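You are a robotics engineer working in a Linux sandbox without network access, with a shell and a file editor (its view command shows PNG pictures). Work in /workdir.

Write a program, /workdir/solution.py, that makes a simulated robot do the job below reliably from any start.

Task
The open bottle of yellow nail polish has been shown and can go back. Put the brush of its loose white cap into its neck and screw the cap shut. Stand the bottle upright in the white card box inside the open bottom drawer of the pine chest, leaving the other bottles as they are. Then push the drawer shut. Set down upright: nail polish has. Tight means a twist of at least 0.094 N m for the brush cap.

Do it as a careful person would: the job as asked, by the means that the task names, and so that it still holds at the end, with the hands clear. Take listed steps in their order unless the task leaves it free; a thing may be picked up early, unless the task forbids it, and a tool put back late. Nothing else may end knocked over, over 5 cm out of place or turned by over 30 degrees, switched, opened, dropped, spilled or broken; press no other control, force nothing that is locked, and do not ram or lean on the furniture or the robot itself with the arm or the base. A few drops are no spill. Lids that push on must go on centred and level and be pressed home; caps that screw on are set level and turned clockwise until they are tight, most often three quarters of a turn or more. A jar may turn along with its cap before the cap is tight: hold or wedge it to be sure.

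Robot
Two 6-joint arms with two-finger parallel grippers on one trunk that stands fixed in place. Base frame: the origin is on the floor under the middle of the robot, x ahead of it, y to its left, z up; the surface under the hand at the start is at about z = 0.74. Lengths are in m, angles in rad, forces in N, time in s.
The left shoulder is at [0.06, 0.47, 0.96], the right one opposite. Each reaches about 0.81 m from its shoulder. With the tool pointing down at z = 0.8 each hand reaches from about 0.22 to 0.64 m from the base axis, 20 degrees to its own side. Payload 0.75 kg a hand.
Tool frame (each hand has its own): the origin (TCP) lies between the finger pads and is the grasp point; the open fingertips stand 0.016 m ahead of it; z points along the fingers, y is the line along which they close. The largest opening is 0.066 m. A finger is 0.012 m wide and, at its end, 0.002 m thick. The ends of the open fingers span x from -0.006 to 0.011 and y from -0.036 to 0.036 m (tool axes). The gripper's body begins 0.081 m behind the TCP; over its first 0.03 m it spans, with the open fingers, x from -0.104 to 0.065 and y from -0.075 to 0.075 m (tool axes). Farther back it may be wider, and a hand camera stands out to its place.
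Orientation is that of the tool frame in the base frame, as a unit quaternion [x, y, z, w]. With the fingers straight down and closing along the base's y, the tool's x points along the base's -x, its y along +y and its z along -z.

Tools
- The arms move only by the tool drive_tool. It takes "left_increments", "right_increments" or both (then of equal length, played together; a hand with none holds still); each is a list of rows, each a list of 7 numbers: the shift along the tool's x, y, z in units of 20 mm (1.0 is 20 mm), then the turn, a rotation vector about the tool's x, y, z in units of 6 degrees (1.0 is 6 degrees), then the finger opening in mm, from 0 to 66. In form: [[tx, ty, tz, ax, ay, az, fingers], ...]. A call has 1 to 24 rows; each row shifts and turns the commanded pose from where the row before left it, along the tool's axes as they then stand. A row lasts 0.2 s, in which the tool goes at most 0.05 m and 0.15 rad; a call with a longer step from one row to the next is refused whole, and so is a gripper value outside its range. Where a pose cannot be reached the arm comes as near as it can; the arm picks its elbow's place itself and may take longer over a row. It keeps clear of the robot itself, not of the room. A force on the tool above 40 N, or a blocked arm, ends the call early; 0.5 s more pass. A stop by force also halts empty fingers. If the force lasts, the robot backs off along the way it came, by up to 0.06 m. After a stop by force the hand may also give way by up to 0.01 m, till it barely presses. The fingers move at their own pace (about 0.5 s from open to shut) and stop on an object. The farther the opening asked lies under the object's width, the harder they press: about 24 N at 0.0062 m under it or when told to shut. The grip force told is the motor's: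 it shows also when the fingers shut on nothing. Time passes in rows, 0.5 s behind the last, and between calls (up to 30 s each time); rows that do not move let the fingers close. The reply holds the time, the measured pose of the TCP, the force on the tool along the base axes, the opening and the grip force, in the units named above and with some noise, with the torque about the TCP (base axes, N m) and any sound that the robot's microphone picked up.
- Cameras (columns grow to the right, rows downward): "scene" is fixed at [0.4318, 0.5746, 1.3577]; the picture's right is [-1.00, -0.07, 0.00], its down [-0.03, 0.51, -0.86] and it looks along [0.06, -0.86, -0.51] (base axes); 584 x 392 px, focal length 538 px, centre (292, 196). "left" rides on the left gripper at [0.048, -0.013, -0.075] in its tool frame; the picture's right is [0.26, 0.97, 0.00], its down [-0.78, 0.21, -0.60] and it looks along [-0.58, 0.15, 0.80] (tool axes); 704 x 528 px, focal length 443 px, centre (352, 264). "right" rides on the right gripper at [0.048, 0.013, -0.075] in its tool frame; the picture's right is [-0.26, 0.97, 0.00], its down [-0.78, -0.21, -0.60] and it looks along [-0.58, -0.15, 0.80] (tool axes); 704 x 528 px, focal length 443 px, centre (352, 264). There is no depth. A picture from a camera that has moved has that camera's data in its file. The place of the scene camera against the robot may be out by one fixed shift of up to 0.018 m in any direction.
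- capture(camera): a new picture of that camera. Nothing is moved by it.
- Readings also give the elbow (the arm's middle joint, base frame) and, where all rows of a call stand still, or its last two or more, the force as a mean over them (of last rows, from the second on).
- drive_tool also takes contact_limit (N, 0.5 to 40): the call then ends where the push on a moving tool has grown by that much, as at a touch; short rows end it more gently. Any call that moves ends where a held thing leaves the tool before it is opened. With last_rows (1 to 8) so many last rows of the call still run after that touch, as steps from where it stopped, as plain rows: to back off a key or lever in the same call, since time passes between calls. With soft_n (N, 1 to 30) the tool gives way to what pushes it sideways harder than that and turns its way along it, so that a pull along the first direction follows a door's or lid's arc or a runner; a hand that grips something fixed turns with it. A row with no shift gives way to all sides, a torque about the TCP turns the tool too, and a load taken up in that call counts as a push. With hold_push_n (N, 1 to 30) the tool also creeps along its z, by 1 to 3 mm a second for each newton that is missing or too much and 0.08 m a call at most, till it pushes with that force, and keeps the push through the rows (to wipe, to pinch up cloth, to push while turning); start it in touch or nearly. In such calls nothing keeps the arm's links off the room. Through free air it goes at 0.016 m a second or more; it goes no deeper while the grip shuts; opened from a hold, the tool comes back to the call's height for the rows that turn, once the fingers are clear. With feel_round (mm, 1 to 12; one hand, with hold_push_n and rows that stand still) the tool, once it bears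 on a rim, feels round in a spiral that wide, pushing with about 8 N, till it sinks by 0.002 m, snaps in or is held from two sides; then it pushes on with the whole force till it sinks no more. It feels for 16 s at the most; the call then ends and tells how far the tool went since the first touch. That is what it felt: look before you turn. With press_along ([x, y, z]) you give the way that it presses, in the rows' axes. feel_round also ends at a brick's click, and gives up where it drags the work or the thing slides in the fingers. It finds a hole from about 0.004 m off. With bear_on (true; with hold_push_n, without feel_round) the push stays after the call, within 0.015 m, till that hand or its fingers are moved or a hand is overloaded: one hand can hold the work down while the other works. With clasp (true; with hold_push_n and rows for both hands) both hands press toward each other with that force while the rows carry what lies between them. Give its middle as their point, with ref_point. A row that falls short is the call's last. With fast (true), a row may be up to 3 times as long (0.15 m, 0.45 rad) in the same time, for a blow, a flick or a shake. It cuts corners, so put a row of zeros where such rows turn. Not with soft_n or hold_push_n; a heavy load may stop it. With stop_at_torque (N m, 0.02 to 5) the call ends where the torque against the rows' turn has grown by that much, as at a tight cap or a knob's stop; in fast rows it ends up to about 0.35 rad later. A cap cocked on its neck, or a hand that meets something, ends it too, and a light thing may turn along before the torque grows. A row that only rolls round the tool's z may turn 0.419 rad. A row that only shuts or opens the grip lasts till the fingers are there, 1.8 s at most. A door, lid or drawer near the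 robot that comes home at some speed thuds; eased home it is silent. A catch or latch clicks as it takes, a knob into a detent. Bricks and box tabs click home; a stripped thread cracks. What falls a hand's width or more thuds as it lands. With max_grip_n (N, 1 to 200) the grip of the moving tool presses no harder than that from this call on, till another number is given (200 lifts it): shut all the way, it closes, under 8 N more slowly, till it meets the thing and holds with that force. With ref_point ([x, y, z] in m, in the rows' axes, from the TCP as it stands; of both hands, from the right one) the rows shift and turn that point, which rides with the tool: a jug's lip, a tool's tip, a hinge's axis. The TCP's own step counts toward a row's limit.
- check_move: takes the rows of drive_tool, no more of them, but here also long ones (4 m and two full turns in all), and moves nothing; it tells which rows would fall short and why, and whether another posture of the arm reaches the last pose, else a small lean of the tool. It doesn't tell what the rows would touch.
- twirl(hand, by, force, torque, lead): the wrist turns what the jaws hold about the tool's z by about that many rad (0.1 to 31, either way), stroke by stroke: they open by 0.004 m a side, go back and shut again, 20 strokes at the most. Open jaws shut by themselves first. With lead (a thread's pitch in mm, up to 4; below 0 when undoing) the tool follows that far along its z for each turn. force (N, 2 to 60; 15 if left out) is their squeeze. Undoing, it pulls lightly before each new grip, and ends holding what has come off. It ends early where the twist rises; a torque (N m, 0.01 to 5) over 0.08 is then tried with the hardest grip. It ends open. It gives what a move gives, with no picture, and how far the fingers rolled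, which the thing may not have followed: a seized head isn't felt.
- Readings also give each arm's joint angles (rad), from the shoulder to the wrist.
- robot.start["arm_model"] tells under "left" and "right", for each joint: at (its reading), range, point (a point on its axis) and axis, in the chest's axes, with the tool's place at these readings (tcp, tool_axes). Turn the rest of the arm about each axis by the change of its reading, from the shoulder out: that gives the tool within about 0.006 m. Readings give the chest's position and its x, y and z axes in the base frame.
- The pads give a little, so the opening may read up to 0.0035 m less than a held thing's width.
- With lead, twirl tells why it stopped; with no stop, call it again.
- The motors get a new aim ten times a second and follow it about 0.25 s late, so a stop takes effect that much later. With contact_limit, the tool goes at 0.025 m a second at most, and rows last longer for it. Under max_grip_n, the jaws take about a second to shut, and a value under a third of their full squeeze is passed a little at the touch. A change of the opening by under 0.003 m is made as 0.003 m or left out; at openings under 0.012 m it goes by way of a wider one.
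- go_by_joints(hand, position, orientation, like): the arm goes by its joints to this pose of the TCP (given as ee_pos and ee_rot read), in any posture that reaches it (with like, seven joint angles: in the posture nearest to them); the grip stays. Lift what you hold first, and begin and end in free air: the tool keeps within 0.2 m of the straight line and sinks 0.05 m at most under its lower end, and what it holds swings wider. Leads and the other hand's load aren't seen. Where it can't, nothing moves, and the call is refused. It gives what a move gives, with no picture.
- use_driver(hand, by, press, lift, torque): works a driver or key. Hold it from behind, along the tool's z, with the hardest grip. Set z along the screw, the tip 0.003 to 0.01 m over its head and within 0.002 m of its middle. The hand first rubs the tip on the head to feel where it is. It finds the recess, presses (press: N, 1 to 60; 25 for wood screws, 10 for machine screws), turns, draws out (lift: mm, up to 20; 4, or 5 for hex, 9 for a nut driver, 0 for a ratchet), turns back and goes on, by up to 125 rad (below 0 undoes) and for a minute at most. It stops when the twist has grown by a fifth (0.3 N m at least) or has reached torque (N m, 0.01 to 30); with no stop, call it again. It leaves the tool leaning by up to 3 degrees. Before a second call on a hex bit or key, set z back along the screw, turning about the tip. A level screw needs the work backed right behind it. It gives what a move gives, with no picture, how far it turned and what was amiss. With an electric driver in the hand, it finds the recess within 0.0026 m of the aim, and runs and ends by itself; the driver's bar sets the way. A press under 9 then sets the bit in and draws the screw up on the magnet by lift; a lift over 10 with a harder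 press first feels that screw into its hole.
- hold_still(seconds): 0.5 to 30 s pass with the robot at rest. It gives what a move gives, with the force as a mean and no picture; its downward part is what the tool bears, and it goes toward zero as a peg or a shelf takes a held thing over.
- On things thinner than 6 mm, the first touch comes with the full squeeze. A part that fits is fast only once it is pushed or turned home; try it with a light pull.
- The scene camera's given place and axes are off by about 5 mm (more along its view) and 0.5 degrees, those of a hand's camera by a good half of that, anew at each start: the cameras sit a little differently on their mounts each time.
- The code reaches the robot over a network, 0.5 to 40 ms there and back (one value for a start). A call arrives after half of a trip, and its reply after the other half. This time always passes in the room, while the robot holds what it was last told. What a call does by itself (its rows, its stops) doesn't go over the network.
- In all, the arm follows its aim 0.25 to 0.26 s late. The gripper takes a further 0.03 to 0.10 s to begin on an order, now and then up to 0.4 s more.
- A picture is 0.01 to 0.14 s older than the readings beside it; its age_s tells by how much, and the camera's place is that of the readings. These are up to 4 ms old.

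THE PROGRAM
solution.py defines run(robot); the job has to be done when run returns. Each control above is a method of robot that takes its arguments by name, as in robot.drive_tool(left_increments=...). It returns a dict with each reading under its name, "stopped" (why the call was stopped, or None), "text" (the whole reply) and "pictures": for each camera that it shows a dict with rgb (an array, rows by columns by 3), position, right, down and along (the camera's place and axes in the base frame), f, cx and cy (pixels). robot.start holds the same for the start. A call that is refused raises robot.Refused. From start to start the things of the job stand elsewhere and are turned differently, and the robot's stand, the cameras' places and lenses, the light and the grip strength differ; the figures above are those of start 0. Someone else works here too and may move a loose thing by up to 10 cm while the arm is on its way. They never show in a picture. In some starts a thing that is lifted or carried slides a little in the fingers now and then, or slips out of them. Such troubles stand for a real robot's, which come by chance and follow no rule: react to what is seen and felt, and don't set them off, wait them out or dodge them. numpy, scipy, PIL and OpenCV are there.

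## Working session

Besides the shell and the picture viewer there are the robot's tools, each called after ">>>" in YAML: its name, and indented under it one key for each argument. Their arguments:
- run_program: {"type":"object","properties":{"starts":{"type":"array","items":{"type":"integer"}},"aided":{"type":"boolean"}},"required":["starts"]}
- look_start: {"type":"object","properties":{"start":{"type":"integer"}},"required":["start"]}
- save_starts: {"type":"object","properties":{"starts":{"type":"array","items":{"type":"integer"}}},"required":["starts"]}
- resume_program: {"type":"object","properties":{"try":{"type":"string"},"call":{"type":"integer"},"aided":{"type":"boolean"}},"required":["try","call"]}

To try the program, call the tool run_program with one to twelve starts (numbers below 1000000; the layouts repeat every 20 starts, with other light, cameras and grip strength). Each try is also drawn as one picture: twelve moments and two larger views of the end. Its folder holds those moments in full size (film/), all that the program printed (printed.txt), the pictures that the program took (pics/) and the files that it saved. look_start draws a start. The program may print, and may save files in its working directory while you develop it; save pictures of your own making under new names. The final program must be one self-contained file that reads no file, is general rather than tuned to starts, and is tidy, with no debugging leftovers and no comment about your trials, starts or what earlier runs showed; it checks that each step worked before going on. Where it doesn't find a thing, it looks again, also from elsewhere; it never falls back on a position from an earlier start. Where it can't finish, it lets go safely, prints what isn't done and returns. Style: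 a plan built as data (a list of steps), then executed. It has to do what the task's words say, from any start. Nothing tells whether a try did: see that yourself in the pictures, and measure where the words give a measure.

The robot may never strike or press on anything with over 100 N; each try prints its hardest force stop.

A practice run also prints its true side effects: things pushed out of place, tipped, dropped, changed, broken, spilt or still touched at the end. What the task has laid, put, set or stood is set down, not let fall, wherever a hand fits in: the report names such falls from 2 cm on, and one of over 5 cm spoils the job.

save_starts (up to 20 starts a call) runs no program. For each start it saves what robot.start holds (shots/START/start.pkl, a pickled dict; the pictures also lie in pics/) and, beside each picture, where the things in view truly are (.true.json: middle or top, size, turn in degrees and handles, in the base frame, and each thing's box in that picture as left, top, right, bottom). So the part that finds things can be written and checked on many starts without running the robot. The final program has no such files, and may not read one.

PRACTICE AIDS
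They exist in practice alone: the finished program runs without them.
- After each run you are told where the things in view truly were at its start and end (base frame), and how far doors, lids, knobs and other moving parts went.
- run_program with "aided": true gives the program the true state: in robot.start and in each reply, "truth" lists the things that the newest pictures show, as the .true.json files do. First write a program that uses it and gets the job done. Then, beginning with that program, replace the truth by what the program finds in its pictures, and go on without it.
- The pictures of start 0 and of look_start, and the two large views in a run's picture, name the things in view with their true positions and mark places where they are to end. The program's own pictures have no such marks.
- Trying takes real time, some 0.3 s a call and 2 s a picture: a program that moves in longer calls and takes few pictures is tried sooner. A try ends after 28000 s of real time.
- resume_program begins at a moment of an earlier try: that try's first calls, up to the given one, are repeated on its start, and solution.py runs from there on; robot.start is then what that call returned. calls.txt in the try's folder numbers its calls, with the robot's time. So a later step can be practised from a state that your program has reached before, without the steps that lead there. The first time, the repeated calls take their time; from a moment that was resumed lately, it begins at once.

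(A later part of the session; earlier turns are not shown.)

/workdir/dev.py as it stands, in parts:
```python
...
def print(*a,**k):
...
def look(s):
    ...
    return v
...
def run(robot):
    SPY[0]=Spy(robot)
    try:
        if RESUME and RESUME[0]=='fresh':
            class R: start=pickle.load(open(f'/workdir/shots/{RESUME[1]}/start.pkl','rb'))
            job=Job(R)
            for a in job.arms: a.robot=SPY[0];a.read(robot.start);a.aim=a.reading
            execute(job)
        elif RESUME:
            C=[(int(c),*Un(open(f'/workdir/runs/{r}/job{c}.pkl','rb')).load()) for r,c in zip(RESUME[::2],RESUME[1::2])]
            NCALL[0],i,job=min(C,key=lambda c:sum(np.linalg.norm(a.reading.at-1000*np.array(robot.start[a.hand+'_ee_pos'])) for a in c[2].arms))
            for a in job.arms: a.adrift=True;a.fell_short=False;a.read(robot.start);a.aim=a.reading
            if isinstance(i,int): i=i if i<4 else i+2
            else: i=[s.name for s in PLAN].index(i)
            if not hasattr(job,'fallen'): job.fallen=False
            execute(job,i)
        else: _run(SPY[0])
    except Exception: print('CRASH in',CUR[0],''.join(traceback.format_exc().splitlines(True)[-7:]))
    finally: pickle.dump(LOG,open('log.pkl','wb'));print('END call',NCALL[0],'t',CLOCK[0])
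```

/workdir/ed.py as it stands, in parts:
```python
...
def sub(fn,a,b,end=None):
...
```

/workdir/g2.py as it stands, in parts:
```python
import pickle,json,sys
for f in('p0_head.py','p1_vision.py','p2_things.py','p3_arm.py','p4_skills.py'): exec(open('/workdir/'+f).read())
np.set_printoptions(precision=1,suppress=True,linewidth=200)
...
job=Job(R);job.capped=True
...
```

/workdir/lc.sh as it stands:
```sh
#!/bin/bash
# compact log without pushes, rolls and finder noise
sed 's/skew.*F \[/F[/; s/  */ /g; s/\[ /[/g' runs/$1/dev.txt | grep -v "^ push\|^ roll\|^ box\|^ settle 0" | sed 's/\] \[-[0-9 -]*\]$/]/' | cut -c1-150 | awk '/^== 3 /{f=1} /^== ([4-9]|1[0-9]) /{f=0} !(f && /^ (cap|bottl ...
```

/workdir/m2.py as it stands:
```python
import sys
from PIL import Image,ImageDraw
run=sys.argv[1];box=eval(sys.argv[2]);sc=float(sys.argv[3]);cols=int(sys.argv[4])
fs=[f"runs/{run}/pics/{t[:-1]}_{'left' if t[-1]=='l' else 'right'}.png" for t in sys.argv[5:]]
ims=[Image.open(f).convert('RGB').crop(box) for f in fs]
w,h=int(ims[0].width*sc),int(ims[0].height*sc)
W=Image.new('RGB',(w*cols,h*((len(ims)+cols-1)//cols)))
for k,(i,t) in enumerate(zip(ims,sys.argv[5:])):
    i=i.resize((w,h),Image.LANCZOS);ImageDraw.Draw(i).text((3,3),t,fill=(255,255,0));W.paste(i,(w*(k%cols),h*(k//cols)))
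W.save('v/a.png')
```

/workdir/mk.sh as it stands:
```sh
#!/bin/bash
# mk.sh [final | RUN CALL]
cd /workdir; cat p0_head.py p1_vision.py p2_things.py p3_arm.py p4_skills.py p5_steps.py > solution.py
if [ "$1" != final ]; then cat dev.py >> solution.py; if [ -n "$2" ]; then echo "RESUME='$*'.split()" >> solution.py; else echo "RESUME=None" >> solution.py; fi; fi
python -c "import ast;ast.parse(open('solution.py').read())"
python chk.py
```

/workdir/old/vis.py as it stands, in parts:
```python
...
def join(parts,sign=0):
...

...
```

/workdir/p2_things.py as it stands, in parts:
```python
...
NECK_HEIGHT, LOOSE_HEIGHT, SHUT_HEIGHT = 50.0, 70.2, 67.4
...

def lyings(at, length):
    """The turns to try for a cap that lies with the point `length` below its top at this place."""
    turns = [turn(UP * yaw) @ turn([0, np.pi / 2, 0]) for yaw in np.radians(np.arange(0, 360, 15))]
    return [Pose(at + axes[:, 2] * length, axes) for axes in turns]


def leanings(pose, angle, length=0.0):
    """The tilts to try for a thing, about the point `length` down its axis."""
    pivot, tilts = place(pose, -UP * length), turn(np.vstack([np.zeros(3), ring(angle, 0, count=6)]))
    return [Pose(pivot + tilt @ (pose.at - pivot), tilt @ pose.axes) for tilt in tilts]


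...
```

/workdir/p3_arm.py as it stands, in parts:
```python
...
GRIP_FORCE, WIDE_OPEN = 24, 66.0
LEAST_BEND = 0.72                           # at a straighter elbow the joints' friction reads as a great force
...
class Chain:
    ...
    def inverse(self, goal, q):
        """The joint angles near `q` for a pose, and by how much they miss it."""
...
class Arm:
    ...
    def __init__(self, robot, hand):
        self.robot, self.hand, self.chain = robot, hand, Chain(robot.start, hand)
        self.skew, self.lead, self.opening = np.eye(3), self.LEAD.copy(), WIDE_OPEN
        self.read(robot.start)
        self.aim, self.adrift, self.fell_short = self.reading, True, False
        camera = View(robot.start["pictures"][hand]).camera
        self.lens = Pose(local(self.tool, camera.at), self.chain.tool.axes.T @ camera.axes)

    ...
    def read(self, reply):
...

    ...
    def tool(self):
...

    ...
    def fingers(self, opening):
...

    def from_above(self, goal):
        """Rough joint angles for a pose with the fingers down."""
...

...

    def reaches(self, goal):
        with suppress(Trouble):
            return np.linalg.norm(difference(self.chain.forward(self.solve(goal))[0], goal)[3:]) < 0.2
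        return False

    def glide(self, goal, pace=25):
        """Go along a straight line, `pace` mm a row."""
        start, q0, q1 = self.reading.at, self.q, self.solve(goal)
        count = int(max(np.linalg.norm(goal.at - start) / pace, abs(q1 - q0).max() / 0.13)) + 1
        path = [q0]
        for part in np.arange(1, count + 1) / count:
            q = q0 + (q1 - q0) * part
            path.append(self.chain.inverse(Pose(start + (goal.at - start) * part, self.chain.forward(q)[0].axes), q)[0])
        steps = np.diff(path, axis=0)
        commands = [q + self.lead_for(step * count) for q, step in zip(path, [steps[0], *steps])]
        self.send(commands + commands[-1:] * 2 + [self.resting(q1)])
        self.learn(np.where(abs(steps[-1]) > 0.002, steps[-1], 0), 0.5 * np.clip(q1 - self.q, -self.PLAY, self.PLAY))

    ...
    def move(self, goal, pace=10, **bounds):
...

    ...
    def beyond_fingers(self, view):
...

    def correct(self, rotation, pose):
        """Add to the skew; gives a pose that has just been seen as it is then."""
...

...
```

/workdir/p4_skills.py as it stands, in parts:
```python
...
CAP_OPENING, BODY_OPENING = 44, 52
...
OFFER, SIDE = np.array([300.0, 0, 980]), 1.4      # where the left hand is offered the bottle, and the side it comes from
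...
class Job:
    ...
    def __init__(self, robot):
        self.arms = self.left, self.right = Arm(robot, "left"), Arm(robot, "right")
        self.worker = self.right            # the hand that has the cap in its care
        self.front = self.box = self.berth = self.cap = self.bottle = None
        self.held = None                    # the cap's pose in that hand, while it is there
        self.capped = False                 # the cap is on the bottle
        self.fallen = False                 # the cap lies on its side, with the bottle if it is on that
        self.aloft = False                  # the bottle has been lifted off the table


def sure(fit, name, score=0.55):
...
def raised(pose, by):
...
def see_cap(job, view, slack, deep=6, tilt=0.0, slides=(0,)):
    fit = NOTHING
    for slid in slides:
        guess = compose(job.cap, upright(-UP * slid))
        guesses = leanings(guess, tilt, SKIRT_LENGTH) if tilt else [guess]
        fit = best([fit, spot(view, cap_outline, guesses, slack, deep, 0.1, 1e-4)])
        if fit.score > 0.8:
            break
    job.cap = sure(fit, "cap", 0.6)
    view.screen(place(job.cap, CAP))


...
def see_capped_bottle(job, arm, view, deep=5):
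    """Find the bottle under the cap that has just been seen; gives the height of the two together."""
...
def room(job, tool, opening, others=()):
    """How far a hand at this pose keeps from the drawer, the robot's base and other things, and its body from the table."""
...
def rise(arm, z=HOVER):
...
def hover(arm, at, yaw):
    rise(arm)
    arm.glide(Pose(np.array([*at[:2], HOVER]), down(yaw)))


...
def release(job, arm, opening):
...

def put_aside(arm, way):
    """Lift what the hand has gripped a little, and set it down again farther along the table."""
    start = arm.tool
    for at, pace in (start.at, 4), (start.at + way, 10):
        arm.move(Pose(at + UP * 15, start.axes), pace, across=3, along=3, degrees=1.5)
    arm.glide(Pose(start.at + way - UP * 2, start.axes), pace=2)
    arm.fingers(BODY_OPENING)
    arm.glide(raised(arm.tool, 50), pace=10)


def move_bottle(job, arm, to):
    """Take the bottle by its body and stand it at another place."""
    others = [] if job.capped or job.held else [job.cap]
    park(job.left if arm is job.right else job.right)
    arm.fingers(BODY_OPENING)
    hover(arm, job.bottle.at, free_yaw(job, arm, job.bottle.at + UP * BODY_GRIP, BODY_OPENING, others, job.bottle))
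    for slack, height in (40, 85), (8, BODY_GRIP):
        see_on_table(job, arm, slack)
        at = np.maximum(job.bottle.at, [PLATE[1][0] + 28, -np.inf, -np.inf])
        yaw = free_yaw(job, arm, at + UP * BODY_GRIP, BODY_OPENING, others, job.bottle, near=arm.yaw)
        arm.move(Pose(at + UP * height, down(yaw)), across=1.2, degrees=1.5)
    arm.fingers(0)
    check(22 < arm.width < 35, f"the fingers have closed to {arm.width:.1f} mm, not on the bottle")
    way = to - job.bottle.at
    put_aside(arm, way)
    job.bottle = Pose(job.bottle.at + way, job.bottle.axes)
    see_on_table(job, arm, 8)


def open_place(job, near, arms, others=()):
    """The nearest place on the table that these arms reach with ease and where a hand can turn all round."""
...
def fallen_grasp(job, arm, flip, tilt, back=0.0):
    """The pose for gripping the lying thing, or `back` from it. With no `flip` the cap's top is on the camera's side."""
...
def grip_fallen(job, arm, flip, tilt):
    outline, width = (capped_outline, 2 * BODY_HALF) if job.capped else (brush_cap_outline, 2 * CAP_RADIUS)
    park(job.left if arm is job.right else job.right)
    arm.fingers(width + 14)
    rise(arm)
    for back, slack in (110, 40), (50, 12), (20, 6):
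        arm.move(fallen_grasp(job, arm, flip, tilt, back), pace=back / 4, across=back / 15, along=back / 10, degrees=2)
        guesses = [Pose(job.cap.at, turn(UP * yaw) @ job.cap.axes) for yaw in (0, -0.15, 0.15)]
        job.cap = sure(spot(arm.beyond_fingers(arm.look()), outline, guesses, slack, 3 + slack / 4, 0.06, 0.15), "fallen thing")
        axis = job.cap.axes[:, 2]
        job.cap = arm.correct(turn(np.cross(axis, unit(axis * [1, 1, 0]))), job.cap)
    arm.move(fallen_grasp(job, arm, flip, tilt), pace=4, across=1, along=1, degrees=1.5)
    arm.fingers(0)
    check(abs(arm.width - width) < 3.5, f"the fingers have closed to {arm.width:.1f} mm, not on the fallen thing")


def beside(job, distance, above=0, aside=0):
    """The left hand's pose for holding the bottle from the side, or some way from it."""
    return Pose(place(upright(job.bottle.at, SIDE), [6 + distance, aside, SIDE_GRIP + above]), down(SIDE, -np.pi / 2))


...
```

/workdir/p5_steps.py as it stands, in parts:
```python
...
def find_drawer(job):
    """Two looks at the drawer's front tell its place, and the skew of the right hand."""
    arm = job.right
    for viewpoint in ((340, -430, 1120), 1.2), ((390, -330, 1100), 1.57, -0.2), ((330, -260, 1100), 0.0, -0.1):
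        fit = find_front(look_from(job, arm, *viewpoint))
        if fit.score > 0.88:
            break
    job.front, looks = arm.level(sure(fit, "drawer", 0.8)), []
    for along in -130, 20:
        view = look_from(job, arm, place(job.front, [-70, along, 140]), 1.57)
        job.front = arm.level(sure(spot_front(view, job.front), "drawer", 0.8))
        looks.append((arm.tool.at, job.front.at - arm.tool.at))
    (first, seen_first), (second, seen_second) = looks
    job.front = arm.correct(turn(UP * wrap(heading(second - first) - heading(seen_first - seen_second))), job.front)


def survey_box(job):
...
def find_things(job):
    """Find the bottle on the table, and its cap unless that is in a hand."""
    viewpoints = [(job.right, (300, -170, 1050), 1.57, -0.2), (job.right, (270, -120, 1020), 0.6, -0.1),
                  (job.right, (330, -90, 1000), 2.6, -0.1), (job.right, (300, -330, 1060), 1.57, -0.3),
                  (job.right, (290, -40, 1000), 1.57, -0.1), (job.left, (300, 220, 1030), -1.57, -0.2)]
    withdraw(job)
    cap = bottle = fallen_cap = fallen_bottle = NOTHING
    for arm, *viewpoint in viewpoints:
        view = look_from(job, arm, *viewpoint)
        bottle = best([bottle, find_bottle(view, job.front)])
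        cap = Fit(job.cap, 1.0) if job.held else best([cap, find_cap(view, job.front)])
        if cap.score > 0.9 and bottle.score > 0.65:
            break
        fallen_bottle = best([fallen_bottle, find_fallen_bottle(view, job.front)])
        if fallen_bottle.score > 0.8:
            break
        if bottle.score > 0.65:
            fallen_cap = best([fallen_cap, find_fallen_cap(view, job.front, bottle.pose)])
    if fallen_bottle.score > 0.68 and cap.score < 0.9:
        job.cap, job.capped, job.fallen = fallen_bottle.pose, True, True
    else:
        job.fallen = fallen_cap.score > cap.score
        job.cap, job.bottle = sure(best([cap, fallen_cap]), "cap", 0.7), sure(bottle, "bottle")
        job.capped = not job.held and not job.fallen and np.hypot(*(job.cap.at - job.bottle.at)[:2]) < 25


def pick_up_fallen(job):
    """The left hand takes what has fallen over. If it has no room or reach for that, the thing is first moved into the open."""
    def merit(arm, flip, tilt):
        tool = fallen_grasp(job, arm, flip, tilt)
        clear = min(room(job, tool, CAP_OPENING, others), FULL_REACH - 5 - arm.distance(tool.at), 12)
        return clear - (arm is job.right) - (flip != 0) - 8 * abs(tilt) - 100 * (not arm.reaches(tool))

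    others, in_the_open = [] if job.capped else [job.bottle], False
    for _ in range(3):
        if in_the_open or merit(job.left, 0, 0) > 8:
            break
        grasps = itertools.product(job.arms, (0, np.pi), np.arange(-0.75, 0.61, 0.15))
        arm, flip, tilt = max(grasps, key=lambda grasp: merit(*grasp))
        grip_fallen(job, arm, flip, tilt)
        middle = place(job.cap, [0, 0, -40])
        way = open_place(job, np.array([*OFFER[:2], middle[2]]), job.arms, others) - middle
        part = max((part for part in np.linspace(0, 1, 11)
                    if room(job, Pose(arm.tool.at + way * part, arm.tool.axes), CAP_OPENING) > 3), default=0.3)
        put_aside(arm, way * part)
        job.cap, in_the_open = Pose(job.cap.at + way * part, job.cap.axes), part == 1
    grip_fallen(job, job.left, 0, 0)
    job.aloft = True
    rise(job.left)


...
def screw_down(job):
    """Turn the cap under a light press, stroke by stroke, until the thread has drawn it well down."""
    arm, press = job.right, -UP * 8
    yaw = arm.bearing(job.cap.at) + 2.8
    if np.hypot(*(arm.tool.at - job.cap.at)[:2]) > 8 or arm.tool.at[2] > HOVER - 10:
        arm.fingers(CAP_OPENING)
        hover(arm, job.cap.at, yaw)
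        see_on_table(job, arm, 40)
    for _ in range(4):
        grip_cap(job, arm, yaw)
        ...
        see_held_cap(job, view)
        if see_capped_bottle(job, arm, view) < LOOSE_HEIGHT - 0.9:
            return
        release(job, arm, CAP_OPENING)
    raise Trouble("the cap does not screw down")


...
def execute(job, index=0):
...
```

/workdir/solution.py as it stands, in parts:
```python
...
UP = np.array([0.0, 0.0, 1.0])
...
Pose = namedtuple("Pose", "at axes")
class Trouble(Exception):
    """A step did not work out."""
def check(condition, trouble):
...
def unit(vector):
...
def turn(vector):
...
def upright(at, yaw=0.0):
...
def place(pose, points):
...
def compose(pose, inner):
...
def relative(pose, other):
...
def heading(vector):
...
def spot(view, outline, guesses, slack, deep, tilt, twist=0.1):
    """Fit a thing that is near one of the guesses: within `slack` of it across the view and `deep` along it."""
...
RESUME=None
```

```bash
cd /workdir && grep -B1 "^   cap 0.5[5-9]\|^   cap 0.6[0-5]" runs/03[179]_*/dev.txt | grep -v "^--" | cut -c1-110 | grep -v "look 6 " | grep -c . ; for f in runs/03[179]_*/dev.txt; do awk -v f=$f '/^== /{s=$0} /^   cap 0\.(5[5-9]|6[0-6])/&&s!~/== 3/{print f,substr(s,1,30),$2}' $f; done; sed -i 's/job.cap = sure(fit, "cap", 0.6)/job.cap = sure(fit, "cap")/' p4_skills.py; ./mk.sh fresh 203; tail -1 solution.py; sed -n 319,325p runs/038_start203/calls.txt
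```

```text
151
runs/031_start105/dev.txt == 5 pick up the cap: call 48  0.65
runs/031_start124/dev.txt == 7 set the cap on the neck:  0.56
runs/031_start124/dev.txt == 7 set the cap on the neck:  0.65
runs/031_start124/dev.txt == 7 set the cap on the neck:  0.57
runs/031_start124/dev.txt == 7 set the cap on the neck:  0.61
runs/031_start126/dev.txt == 7 set the cap on the neck:  0.66
runs/031_start126/dev.txt == 7 set the cap on the neck:  0.58
runs/031_start138/dev.txt == 5 pick up the cap: call 400 0.63
RESUME='fresh 203'.split()
319 467.2 s hold_still
320 467.2 s capture
321 469.9 s drive_tool
322 470.9 s hold_still
323 472.2 s drive_tool
324 472.9 s go_by_joints
325 477.9 s drive_tool
```

>>> resume_program:
  try: "038_start203"
  call: 323
  aided: true

```text
start 203: the program ran to its end; ended at 931 s after 247 calls; force stops 0; side effects: polish lemon tipped; picture: runs/041_start203/film.png
truly, at the start (base frame, m): nail polish bottle middle [0.323, -0.094, 0.765], turned 21.0 degrees; white card box top [0.485, -0.202, 0.802], turned -93.0 degrees; bottom drawer middle [0.593, -0.248, 0.831], slid to 0.253 (shut 0.0, open 0.27); brush cap middle [0.495, -0.362, 0.836], turned -60.0 degrees; brush cap middle [0.467, -0.279, 0.84], turned -94.0 degrees; brush cap middle [0.495, -0.271, 0.84], turned -94.0 degrees; brush cap middle [0.28, 0.0, 0.769], turned -90.0 degrees; brush cap middle [0.531, -0.319, 0.833], turned -120.0 degrees; brush cap middle [0.544, -0.362, 0.833], turned -90.0 degrees; brush cap middle [0.539, -0.294, 0.833], turned -50.0 degrees; brush cap middle [0.542, -0.266, 0.843], turned -98.0 degrees; nail polish bottle middle [0.495, -0.362, 0.823], turned -60.0 degrees; brush cap middle [0.557, -0.313, 0.833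], turned -90.0 degrees; nail polish bottle middle [0.467, -0.279, 0.827], turned -94.0 degrees; brush cap middle [0.576, -0.344, 0.834], turned -90.0 degrees; nail polish bottle middle [0.495, -0.271, 0.827], turned -94.0 degrees
truly, at the end (base frame, m): nail polish bottle middle [0.275, -0.005, 0.753], turned 122.0 degrees; bottom drawer middle [0.593, -0.248, 0.831], slid to 0.253 (shut 0.0, open 0.27); brush cap middle [0.44, 0.365, 0.779], turned -90.0 degrees; brush cap middle [0.41, 0.42, 0.779], turned -90.0 degrees; brush cap middle [0.495, -0.271, 0.84], turned -94.0 degrees; brush cap middle [0.495, -0.362, 0.836], turned -60.0 degrees; settled polish bottle middle [0.44, 0.365, 0.765], turned -90.0 degrees; settled polish bottle middle [0.41, 0.42, 0.765], turned -90.0 degrees; brush cap middle [0.531, -0.319, 0.833], turned -120.0 degrees; brush cap middle [0.542, -0.266, 0.843], turned -98.0 degrees; brush cap middle [0.539, -0.294, 0.833], turned -50.0 degrees; card box middle [0.485, -0.202, 0.818], turned -93.0 degrees; brush cap middle [0.544, -0.362, 0.833], turned -90.0 degrees; brush cap middle [0.545, -0.211, 0.843], turned -80.0 degrees; brush cap middle [0.555, -0.239, 0.843], turned -90.0 degrees; brush cap middle [0.557, -0.313, 0.833], turned -90.0 degrees
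truly, parts that move: bottom drawer slides from 0 (shut) to 270 (open) mm: 253 at the start, 253 to 253 on the way, 253 at the end; dryer fan turns from 0 (shut) to 360 (open) degrees: 0 at the start, 0 to 0 on the way, 0 at the end; nail dryer switch turns from -11 (shut) to 11 (open) degrees: -11 at the start, -11 to -11 on the way, -11 at the end; mix key slides from 0 (shut) to 2 (open) mm: -0 at the start, -0 to -0 on the way, -0 at the end
STOP stopped in row 11 (right hand): the held thing left the tool; the commanded pose is now the measured one
Could not pick up what has fallen over: stopped in row 11 (right hand): the held thing left the tool; the commanded pose is now the measured one
Could not bring it upright: the cap is not seen where it should be
Could not pick up what has fallen over: the fallen thing is not seen where it should be
Could not pick up what has fallen over: the fallen thing is not seen where it should be
Could not pick up what has fallen over: the fallen thing is not seen where it should be
Not done: pick up what has fallen over; bring it upright; set the cap on the neck; make room around the bottle; screw the cap down; lift the bottle; hold the bottle with the left hand; tighten the cap; take the bottle back; stand the bottle in the card box; see that the bottle stands in the box; push the drawer shut; take the hands away
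END call 247 t 930.9
```

```bash
cd /workdir && ./lc.sh 041_start203 | awk '/^== 3 /{f=1} f' | head -120
```

```text
== 3 find the bottle and its cap: call 22 t 498.3
 look 6 call 25 r [301.7 -170.4 1043. ] yaw 90 w 66.0 F[5.3 5.1 -1. ] Tz 0.03 G 0 | B[420 -160 753] y-51.0 t90 C[430 -152 753] y129.0 t90
 bottle 0.75 [414.1 -163.9 725.2] rel [-73.6 -116.4 307.8] lean 3.7 yaw 38
 cap 0.65 [473.6 -40.1 804.3] rel [-177.5 -175. 203.4] lean 0.4 yaw 0
 lying 0.65 [444.7 -137.2 751.8] rel [-93.9 -146.7 275.7] lean 91.8 yaw -100
 brush 0.64 [576.3 171.7 742.4] rel [-397.3 -278.7 217.5] lean 90.3 yaw -178
 look 7 call 28 r [268.5 -120.2 1018.6] yaw 34 w 66.0 F[-4.4 -6.8 -5.3] Tz -0.01 G 0 | B[420 -160 753] y-51.0 t90 C[430 -152 753] y129.0 t90
 bottle 0.61 [415.5 -167.8 724.3] rel [-124.3 -122. 283.1] lean 4.3 yaw 40
 lying 0.70 [442.7 -139.7 755.1] rel [-159.3 -114. 248.6] lean 92.4 yaw -141
 brush 0.61 [434.9 171.4 741. ] rel [-328.4 147.6 245.4] lean 89.1 yaw 175
 brush 0.61 [560.3 158.8 756.3] rel [-422.9 66.7 220.2] lean 90.2 yaw 90
 look 8 call 31 r [329.5 -89.2 999.2] yaw 149 w 66.0 F[6.2 9.5 4.6] Tz -0.02 G 0 | B[420 -160 753] y-51.0 t90 C[430 -152 753] y129.0 t90
 look 9 call 34 r [300.1 -329.1 1057.7] yaw 90 w 66.0 F[-1.3 0.2 -5.5] Tz -0.04 G 0 | B[420 -160 753] y-51.0 t90
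 bottle 0.61 [407.5 -162.8 738.2] rel [-253.5 -108.5 255.4] lean 5.0 yaw 35
 cap 0.70 [553. -61. 796.3] rel [-333.6 -253.6 169.1] lean 0.9 yaw 0
 lying 0.65 [448.2 -128.8 748.3] rel [-283. -149.1 235.5] lean 90.8 yaw -123
 brush 0.60 [407.1 25.2 749. ] rel [-429.9 -107.8 189.4] lean 89.9 yaw -10
 look 10 call 37 r [287.7 -40. 1003.2] yaw 90 w 66.0 F[-8.5 -14.1 -7.1] Tz -0.01 G 0 | B[420 -160 753] y-51.0 t90 C[430 -152 753] y129.0 t90
 cap 0.82 [551.3 256.9 803.7] rel [-315.4 -263. 169.8] lean 0.2 yaw 0
 brush 0.73 [554.5 248.6 753.3] rel [-311.9 -266.2 220.8] lean 89.8 yaw -105
 brush 0.80 [477.4 13.3 756.7] rel [-77.2 -189.7 240. ] lean 90.0 yaw 12
 look 11 call 42 l [301.3 220.8 1026.8] yaw -90 w 65.5 F[-0.9 0.9 -3.3] Tz -0.03 G 0 | B[420 -160 753] y-51.0 t90
 lying 0.71 [469. -138.5 746.5] rel [-408.7 170.3 199.4] lean 92.1 yaw -133
== 4 pick up what has fallen over: call 42 t 536.3
 look 12 call 48 r [336.6 -164.5 851.9] yaw 31 w 40.0 F[-0.9 -5.5 -1. ] Tz -0.03 G 0 | B[420 -160 753] y-51.0 t90 C[430 -152 753] y129.0 t90
 lying 0.72 [449.7 -156.9 748.3] rel [-14.5 -1.9 152.9] lean 92.2 yaw -103
 look 13 call 51 r [364.9 -180.2 804.8] yaw 27 w 40.0 F[3.2 3.2 -3.1] Tz -0.04 G 0 | B[420 -160 753] y-51.0 t90 C[430 -152 753] y129.0 t90
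 lying 0.79 [455.3 -154.1 751.9] rel [-39.4 3.4 100.4] lean 89.3 yaw -16
 settle 1 [-1.5 -1.9 -1.2] -> [-0.1 0.1 0.2]
 look 14 call 55 r [386.7 -183. 780.9] yaw 27 w 40.0 F[-0.2 -0.9 0.8] Tz -0.06 G 0 | B[420 -160 753] y-51.0 t90 C[430 -152 753] y129.0 t90
 lying 0.72 [454.9 -154.2 750.7] rel [-40.4 6.3 68.7] lean 89.9 yaw -50
 settle 1 [-1.3 -1. 0.2] -> [-0.6 0.3 -0.1]
 settle 2 [2. 1.4 5.6] -> [2. -1.4 1.6]
STOP stopped in row 11 (right hand): the held thing left the tool; the commanded pose is now the measured one
Could not pick up what has fallen over: stopped in row 11 (right hand): the held thing left the tool; the commanded pose is now the measured one
== 3 find the bottle and its cap: call 63 t 580.8
 look 15 call 69 r [299.7 -168.6 1049.7] yaw 90 w 52.4 F[7.2 7.8 5.1] Tz 0.01 G 0 | B[383 -124 753] y-63.0 t90 C[395 -118 753] y117.0 t90
 bottle 0.67 [375.2 -123.8 738.2] rel [-105.7 -76.7 296.1] lean 5.7 yaw 27
 cap 0.77 [402.6 -113.5 786. ] rel [-106.3 -103.9 247.1] lean 3.2 yaw 0
 lying 0.84 [417.5 -103.3 754.4] rel [-122.6 -118.9 276. ] lean 91.8 yaw 175
== 4 pick up what has fallen over: call 69 t 591.3
 look 16 call 74 r [320.4 -129.4 857.7] yaw -154 w 39.6 F[3.5 6. -2.9] Tz 0.09 G 0 | B[383 -124 753] y-63.0 t90 C[395 -118 753] y117.0 t90
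 lying 0.82 [418.8 -115.3 752.6] rel [45.8 6.8 137.1] lean 89.2 yaw 16
 look 17 call 77 r [344.8 -138.7 801.8] yaw -157 w 39.6 F[0.2 -1.7 -4.2] Tz 0.01 G 0 | B[383 -124 753] y-63.0 t90 C[395 -118 753] y117.0 t90
 lying 0.67 [420.3 -116.7 753.8] rel [52.7 -0.5 75.5] lean 89.4 yaw -55
 look 18 call 80 r [361.6 -138. 780.6] yaw -158 w 39.6 F[0.2 -1.2 -2.4] Tz 0.04 G 0 | B[383 -124 753] y-63.0 t90 C[395 -118 753] y117.0 t90
 lying 0.80 [421.7 -116.1 753.1] rel [47.7 -2.4 50.7] lean 87.8 yaw -31
 settle 1 [1. -0.1 -0.8] -> [0.4 -0.3 0.2]
 look 19 call 93 r [328.4 -124.8 865.3] yaw -156 w 39.8 F[1.1 2.5 -0.1] Tz 0.06 G 0 | B[373 -109 753] y-65.0 t90 C[385 -103 753] y115.0 t90
 lying 0.78 [404. -101.9 754.5] rel [45.5 -3.9 128.1] lean 78.2 yaw 9
 look 20 call 96 r [319.3 -131.9 807.5] yaw -157 w 39.8 F[-1.8 -1. -2.6] Tz 0.01 G 0 | B[373 -109 753] y-65.0 t90 C[385 -103 753] y115.0 t90
 lying 0.70 [398. -112.9 739.5] rel [58.3 5.4 88.1] lean 88.7 yaw -53
 look 21 call 99 r [342.2 -132.6 778.2] yaw -158 w 39.8 F[-1.3 -1.2 -2.1] Tz 0.05 G 0 | B[373 -109 753] y-65.0 t90 C[385 -103 753] y115.0 t90
 lying 0.61 [404.6 -110.7 737.8] rel [52.9 -1.2 56.6] lean 93.3 yaw -133
 settle 2 [0.4 1.4 1.3] -> [-0. 0.2 -0.1]
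 settle 1 [0.6 0. 3. ] -> [0.1 -0.4 0.8]
 look 22 call 117 l [306.6 -100.2 856.3] yaw -159 w 39.6 F[1.7 -4.2 2.2] Tz 0.01 G 0 | B[357 -85 753] y-66.0 t90 C[369 -80 753] y114.0 t90
 lying 0.85 [389.6 -64.4 750. ] rel [57.7 -29.1 123.7] lean 92.5 yaw -152
 settle 2 [1.9 -2.8 7.8] -> [0.6 -0.1 -0.3]
 look 23 call 122 l [331.2 -84.2 811.3] yaw -155 w 39.6 F[-7.1 19.2 0.6] Tz -0.00 G 0 | B[357 -85 753] y-66.0 t90 C[369 -80 753] y114.0 t90
 lying 0.77 [394.2 -62.4 757.6] rel [49.4 -1.9 69.9] lean 89.1 yaw -38
 settle 1 [1.6 -3.8 8.2] -> [-0.6 -0.1 -0.2]
 look 24 call 126 l [341. -84.8 784.7] yaw -154 w 39.6 F[4.5 -12. 1.6] Tz -0.01 G 0 | B[357 -85 753] y-66.0 t90 C[369 -80 753] y114.0 t90
 lying 0.73 [393.1 -63. 755.9] rel [46.7 -2.5 42.9] lean 86.7 yaw 48
 settle 1 [-0.5 0.7 -3. ] -> [0.3 0.2 0.1]
 settle 1 [1.1 -0.8 5.5] -> [-0.3 2.6 -2.9]
 settle 2 [0.6 -3.6 10.6] -> [0.3 0.2 0. ]
 look 25 call 142 l [344.4 -79.1 869.1] yaw -152 w 39.8 F[6.1 -9.7 2. ] Tz 0.00 G 0 | B[350 -79 753] y-67.0 t90 C[362 -73 753] y113.0 t90
 lying 0.79 [379.9 -61.7 752.5] rel [39.6 -25.9 113.7] lean 91.4 yaw 167
 look 26 call 145 l [338.4 -82.1 806. ] yaw -154 w 39.8 F[9.9 -18.6 -0.4] Tz 0.03 G 0 | B[350 -79 753] y-67.0 t90 C[362 -73 753] y113.0 t90
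 lying 0.75 [384.2 -59.3 754.1] rel [51.2 -10.4 50.8] lean 88.9 yaw 94
 settle 1 [-1.2 -0.2 -2.5] -> [0.4 0.1 1.3]
 look 27 call 149 l [338.6 -81.8 778.2] yaw -153 w 39.8 F[7.8 -15.2 -1.5] Tz 0.05 G 0 | B[350 -79 753] y-67.0 t90 C[362 -73 753] y113.0 t90
 lying 0.69 [385.5 -58.7 752.2] rel [52.1 -4.2 25.9] lean 92.2 yaw -167
 settle 10 [1.4 1.3 -0.1] -> [1.2 0.1 -0.2]
== 5 bring it upright: call 162 t 761.4
 look 28 call 171 r [316.2 -16.2 1067.4] yaw 132 w 45.3 F[-5.8 -11. -8.4] Tz 0.01 G 0 | B[294 -2 934] y172.0 t4 C[293 -2 947] y-40.0 t4
 cap 0.66 [247.5 -13.1 914.2] rel [-48.6 48.6 153.2] lean 20.8 yaw 3
 look 29 call 174 r [316.1 -15.9 1068.1] yaw 132 w 45.3 F[-3.2 -7.1 -4.8] Tz 0.05 G 0 | B[341 18 1008] y175.0 t22 C[338 21 1020] y-40.0 t22
 cap 0.50 [315.1 11.7 990.9] rel [-21.6 -17.9 77.1] lean 15.2 yaw 0
Could not bring it upright: the cap is not seen where it should be
== 3 find the bottle and its cap: call 175 t 795.1
 look 30 call 192 r [298.5 -169.1 1047.2] yaw 90 w 45.3 F[1.6 2.7 1.2] Tz -0.04 G 0 | B[275 -5 753] y122.0 t90 C[264 -12 753] y-58.0 t90
 look 31 call 195 r [269.1 -120.8 1017. ] yaw 34 w 45.3 F[3.3 5. 2.5] Tz 0.03 G 0 | B[275 -5 753] y122.0 t90 C[264 -12 753] y-58.0 t90
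 bottle 0.60 [215.1 -27.3 713.2] rel [-41.4 108.3 300.8] lean 5.9 yaw 27
 cap 0.76 [199.8 -54.7 794.5] rel [-4.7 94.1 223.1] lean 2.6 yaw -0
 cap 0.64 [468.7 117.1 807.5] rel [-320.3 83.7 175.3] lean 0.9 yaw 0
 lying 0.79 [178.9 -53.1 747.8] rel [6.4 107.4 271.3] lean 86.1 yaw -154
 look 32 call 198 r [332. -89.4 998.8] yaw 149 w 45.3 F[2.7 3.1 0.3] Tz -0.04 G 0 | B[275 -5 753] y122.0 t90 C[264 -12 753] y-58.0 t90
 lying 0.81 [183.5 -48.7 765.9] rel [-170.7 41.5 217. ] lean 89.5 yaw 139
== 4 pick up what has fallen over: call 198 t 848.5
 look 33 call 203 l [255.7 -23. 859.9] yaw 25 w 39.8 F[2.6 -5.6 1.8] Tz 0.01 G 0 | B[275 -5 753] y122.0 t90 C[264 -12 753] y-58.0 t90
 lying 0.36 [211.4 -29.8 684. ] rel [-5.7 -12.4 181. ] lean 81.6 yaw 172
Could not pick up what has fallen over: the fallen thing is not seen where it should be
== 3 find the bottle and its cap: call 204 t 860.3
 look 34 call 211 r [299.9 -170.5 1049.2] yaw 90 w 45.3 F[-2.5 -3.6 -3.3] Tz -0.02 G 0 | B[275 -5 753] y122.0 t90
 cap 0.63 [440. 59. 803.3] rel [-274.5 -141.5 193.3] lean 2.0 yaw -0
 cap 0.67 [477.9 171.8 784.8] rel [-388.7 -179.6 188.2] lean 0.3 yaw 0
 look 35 call 214 r [268.3 -121.8 1014.3] yaw 34 w 45.3 F[1.1 0.5 -0.8] Tz 0.01 G 0 | B[275 -5 753] y122.0 t90 C[264 -12 753] y-58.0 t90
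 cap 0.74 [200.4 -55.4 795.2] rel [-5.4 94.3 219.3] lean 1.9 yaw -1
 lying 0.74 [179.3 -52.8 747.6] rel [5.3 108.7 268.3] lean 86.0 yaw -149
 look 36 call 217 r [330.8 -90.4 996.9] yaw 149 w 45.3 F[-2.2 -4.9 -2.8] Tz 0.04 G 0 | B[275 -5 753] y122.0 t90 C[264 -12 753] y-58.0 t90
 lying 0.81 [184. -48.3 765.6] rel [-169.7 36.9 216. ] lean 89.3 yaw 148
== 4 pick up what has fallen over: call 217 t 879.7
 look 37 call 222 l [255.3 -21.8 859.3] yaw 25 w 39.8 F[3.8 -5.1 -0.4] Tz 0.02 G 0 | B[275 -5 753] y122.0 t90 C[264 -12 753] y-58.0 t90
 lying 0.37 [212.6 -33.9 710.7] rel [2.9 -14.5 154.4] lean 86.5 yaw 163
Could not pick up what has fallen over: the fallen thing is not seen where it should be
== 3 find the bottle and its cap: call 223 t 891.6
 look 38 call 231 r [300.7 -169.9 1046.3] yaw 90 w 45.3 F[0.8 3. 0.5] Tz -0.01 G 0 | B[275 -5 753] y122.0 t90
 look 39 call 234 r [270.2 -121.5 1015.9] yaw 34 w 45.3 F[3. 5.4 1.4] Tz -0.03 G 0 | B[275 -5 753] y122.0 t90 C[264 -12 753] y-58.0 t90
 cap 0.63 [200.8 -55.6 796.1] rel [-3.6 94.8 220.2] lean 1.3 yaw -1
 cap 0.64 [469.6 116.9 806.5] rel [-320. 84.7 175.9] lean 0.8 yaw 0
 cap 0.65 [423.6 67.8 797.4] rel [-255.5 70.3 192. ] lean 1.0 yaw 0
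 lying 0.74 [179.4 -52.9 747.9] rel [7.3 109.4 269.7] lean 85.9 yaw -151
 look 40 call 237 r [330.2 -91.8 998.1] yaw 149 w 45.3 F[3.7 5. 2.6] Tz 0.05 G 0 | B[275 -5 753] y122.0 t90 C[264 -12 753] y-58.0 t90
 lying 0.80 [183.7 -48.6 764.8] rel [-170.9 36.7 217.3] lean 89.4 yaw 141
== 4 pick up what has fallen over: call 237 t 912.5
 look 41 call 242 l [255.3 -23.9 862.1] yaw 25 w 39.8 F[-5. 7.7 0.2] Tz 0.03 G 0 | B[275 -5 753] y122.0 t90 C[264 -12 753] y-58.0 t90
 lying 0.33 [214.3 -37.6 717. ] rel [3. -15.3 150.6] lean 82.0 yaw 175
Could not pick up what has fallen over: the fallen thing is not seen where it should be
```

```bash
cd /workdir && cat > e.py <<'EOF'
from ed import *
sub('p3_arm.py','    def reaches(','''    def reaches(self, *path):
        """Whether the tool can go through these poses just as they are."""
        q = self.from_above(path[0])
        for goal in path:
            q, miss = self.chain.inverse(Pose(goal.at, self.skew.T @ goal.axes), q)
            if miss > 0.3 or q[2] < LEAST_BEND:
                return False
        return True

''','    def glide(self')
sub('p3_arm.py','''        self.skew, self.lead, self.opening = np.eye(3), self.LEAD.copy(), WIDE_OPEN
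''','''        self.skew = self.usual_skew = np.eye(3)
        self.lead, self.opening = self.LEAD.copy(), WIDE_OPEN
''')
sub('p5_steps.py','''heading(seen_first - seen_second))), job.front)
''','''heading(seen_first - seen_second))), job.front)
    arm.usual_skew = arm.skew
''')
sub('p4_skills.py','''        rise(arm)
    job.aloft = False''','''        rise(arm)
        arm.skew = arm.usual_skew
    job.aloft = False''')
sub('p4_skills.py','def put_aside(','''def put_aside(arm, goal, thing):
    """Lift the gripped thing a little, set it down again with the hand at `goal`, and give its new pose."""
    start = arm.tool
    for pose, pace in (start, 4), (goal, 10):
        arm.move(raised(pose, 15), pace, across=3, along=3, degrees=1.5)
    arm.glide(raised(goal, -2), pace=2)
    arm.fingers(BODY_OPENING)
    arm.glide(raised(arm.tool, 50), pace=10)
    return compose(goal, relative(start, thing))


''','def move_bottle')
sub('p4_skills.py','''    way = to - job.bottle.at
    put_aside(arm, way)
    job.bottle = Pose(job.bottle.at + way, job.bottle.axes)
''','''    job.bottle = put_aside(arm, Pose(arm.tool.at + to - job.bottle.at, arm.tool.axes), job.bottle)
''')
sub('p4_skills.py','''        job.cap = sure(spot(arm.beyond_fingers(arm.look()), outline, guesses, slack, 3 + slack / 4, 0.06, 0.15), "fallen thing")
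        axis = job.cap.axes[:, 2]
        job.cap = arm.correct(turn(np.cross(axis, unit(axis * [1, 1, 0]))), job.cap)
''','''        seen = sure(spot(arm.beyond_fingers(arm.look()), outline, guesses, slack, 3 + slack / 4, 0.06, 0.15), "fallen thing")
        job.cap = lying(place(seen, -UP * 35), 35, heading(seen.axes[:, 2]))
''')
sub('p2_things.py','def lyings(','''def lying(at, length, yaw):
    """The pose of a cap that lies with the point `length` below its top at this place."""
    axes = turn(UP * yaw) @ turn([0, np.pi / 2, 0])
    return Pose(at + axes[:, 2] * length, axes)


def lyings(at, length):
    return [lying(at, length, yaw) for yaw in np.radians(np.arange(0, 360, 15))]


''','def leanings(')
sub('p4_skills.py','''def beside(job''','''def move_fallen(job, others):
    """Move the lying thing into the open, with the grasp, and the turn on the way, that leave the hand most room."""
    def path(tool, spin):
        return [Pose(tool.at + way * part, turn(UP * spin * part) @ tool.axes) for part in (0, 0.25, 0.5, 0.75, 1)]

    def merit(arm, flip, tilt, spin):
        clear = min(room(job, tool, CAP_OPENING, others) for tool in path(fallen_grasp(job, arm, flip, tilt), spin))
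        return min(clear, 12) - 8 * abs(tilt) - 2 * abs(spin)

    middle = place(job.cap, -UP * 40)
    way = open_place(job, np.array([*OFFER[:2], middle[2]]), job.arms, others) - middle
    choices = itertools.product(job.arms, (0, np.pi), np.linspace(-0.75, 0.6, 10), np.linspace(-1.2, 1.2, 7))
    for arm, flip, tilt, spin in sorted(choices, key=lambda choice: -merit(*choice)):
        if arm.reaches(*path(fallen_grasp(job, arm, flip, tilt), spin)):
            grip_fallen(job, arm, flip, tilt)
            job.cap = put_aside(arm, path(arm.tool, spin)[-1], job.cap)
            return
    raise Trouble("no hand reaches the fallen thing")


def beside(job''')
sub('p5_steps.py','''    def merit(arm, flip, tilt):''','''    others, tool = [] if job.capped else [job.bottle], fallen_grasp(job, job.left, 0, 0)
    if room(job, tool, CAP_OPENING, others) < 8 or not job.left.reaches(tool):
        move_fallen(job, others)
''','''    grip_fallen(job, job.left, 0, 0)
    job.aloft''')
sub('p4_skills.py','''        self.fallen = False  ''','''        self.screwed = False                # and so far down the thread that it cannot come off
        self.fallen = False  ''')
sub('p5_steps.py','''        if see_capped_bottle(job, arm, view) < LOOSE_HEIGHT - 0.9:
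            return
        release(job, arm, CAP_OPENING)
''','''        if see_capped_bottle(job, arm, view) < LOOSE_HEIGHT - 0.9:
            job.screwed = True
            return
        release(job, arm, CAP_OPENING)
''')
sub('p5_steps.py','''        if bottle.score > 0.65:
            fallen_cap''','''        if bottle.score > 0.65 and not job.screwed:
            fallen_cap''')
sub('p5_steps.py','''    if fallen_bottle.score > 0.68 and cap.score < 0.9:''','''    if fallen_bottle.score > (0.6 if job.screwed else 0.68) and cap.score < 0.9:''')
sub('p5_steps.py','''job.bottle.at)[:2]) < 25
''','''job.bottle.at)[:2]) < 25
        check(job.capped or not job.screwed, "the capped bottle is not found")
''')
sub('dev.py',"            execute(job)\n","            job.screwed=job.capped=len(RESUME)>2;execute(job)\n")
sub('dev.py',"            if not hasattr(job,'fallen'): job.fallen=False\n","            if not hasattr(job,'screwed'):\n                job.screwed=False\n                for a in job.arms: a.usual_skew=a.skew\n")
EOF
python e.py && ./mk.sh fresh 203 screwed && grep -n "FULL_REACH" solution.py && cat > g5.py <<'EOF'
from g2 import *
import time
exec(open('p5_steps.py').read())
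class Done(Exception): pass
def grip_fallen(job,arm,flip,tilt): 
    f=sys._getframe(1).f_locals
    raise Done('%s f%.0f t%.2f'%(arm.hand[0],flip,tilt)+(' s%.1f m%.0f'%(f['spin'],f['merit'](arm,flip,tilt,f['spin'])+8*abs(tilt)+2*abs(f['spin'])) if 'spin' in f else ''))
for fr in [427,-248],[477,-198]:
  job.front=upright([*fr,926])
  for x,y in (fr[0]-15,-160),(fr[0]-40,-130),(fr[0]-70,-120),(fr[0]+20,10),(330,-250),(215,-50),(240,60),(300,0),(330,180):
    out=[];t=time.time()
    for yaw in 0,45,90,180,-135,-45:
        job.cap=lying(np.array([x,y,753.]),44,np.radians(yaw))
        try: pick_up_fallen(job)
        except (Done,Trouble) as e: out.append(str(e)[:22])
    print(x,y,' | '.join(out),'%.1fs'%((time.time()-t)/6))
EOF
python g5.py
```

```text
695:REACH, FULL_REACH = 570, 595                # from the shoulder, for a hand pointing down: over the bottle, and at the table
1144:        return arm.distance(job.cap.at) > FULL_REACH, arm.distance(job.bottle.at) > REACH, arm is job.left
412 -160 the left hand's move w | the left hand's move w | the left hand's move w | the left hand's move w | the left hand's move w | the left hand's move w 0.3s
387 -130 the left hand's move w | the left hand's move w | the left hand's move w | the left hand's move w | the left hand's move w | the left hand's move w 0.3s
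357 -120 the left hand's move w | the left hand's move w | the left hand's move w | the left hand's move w | the left hand's move w | the left hand's move w 0.3s
447 10 the right hand's move  | the right hand's move  | the right hand's move  | the right hand's move  | the right hand's move  | the left hand's move w 0.4s
330 -250 the left hand's move w | the left hand's move w | the left hand's move w | the left hand's move w | the left hand's move w | the left hand's move w 0.3s
215 -50 the right hand's move  | the right hand's move  | the right hand's move  | the right hand's move  | the right hand's move  | the left hand's move w 0.3s
240 60 l f0 t0.00 | the right hand's move  | the right hand's move  | the right hand's move  | the right hand's move  | the right hand's move  0.2s
300 0 l f0 t0.00 | l f0 t0.00 | l f0 t0.00 | l f0 t0.00 | l f0 t0.00 | l f0 t0.00 0.0s
330 180 l f0 t0.00 | l f0 t0.00 | l f0 t0.00 | l f0 t0.00 | l f0 t0.00 | l f0 t0.00 0.0s
462 -160 the left hand's move w | the left hand's move w | the left hand's move w | the left hand's move w | the left hand's move w | the left hand's move w 0.3s
437 -130 the left hand's move w | the left hand's move w | the left hand's move w | the left hand's move w | the left hand's move w | the left hand's move w 0.3s
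407 -120 the left hand's move w | the left hand's move w | the left hand's move w | the left hand's move w | the left hand's move w | the left hand's move w 0.3s
497 10 the right hand's move  | the right hand's move  | the left hand's move w | the right hand's move  | the left hand's move w | the left hand's move w 0.3s
330 -250 the left hand's move w | the left hand's move w | the left hand's move w | the left hand's move w | the left hand's move w | the left hand's move w 0.3s
215 -50 the right hand's move  | the right hand's move  | the right hand's move  | the right hand's move  | the right hand's move  | the left hand's move w 0.2s
240 60 l f0 t0.00 | the right hand's move  | the right hand's move  | the right hand's move  | the right hand's move  | the right hand's move  0.2s
300 0 l f0 t0.00 | l f0 t0.00 | l f0 t0.00 | l f0 t0.00 | l f0 t0.00 | l f0 t0.00 0.0s
330 180 l f0 t0.00 | l f0 t0.00 | l f0 t0.00 | l f0 t0.00 | l f0 t0.00 | l f0 t0.00 0.0s
```

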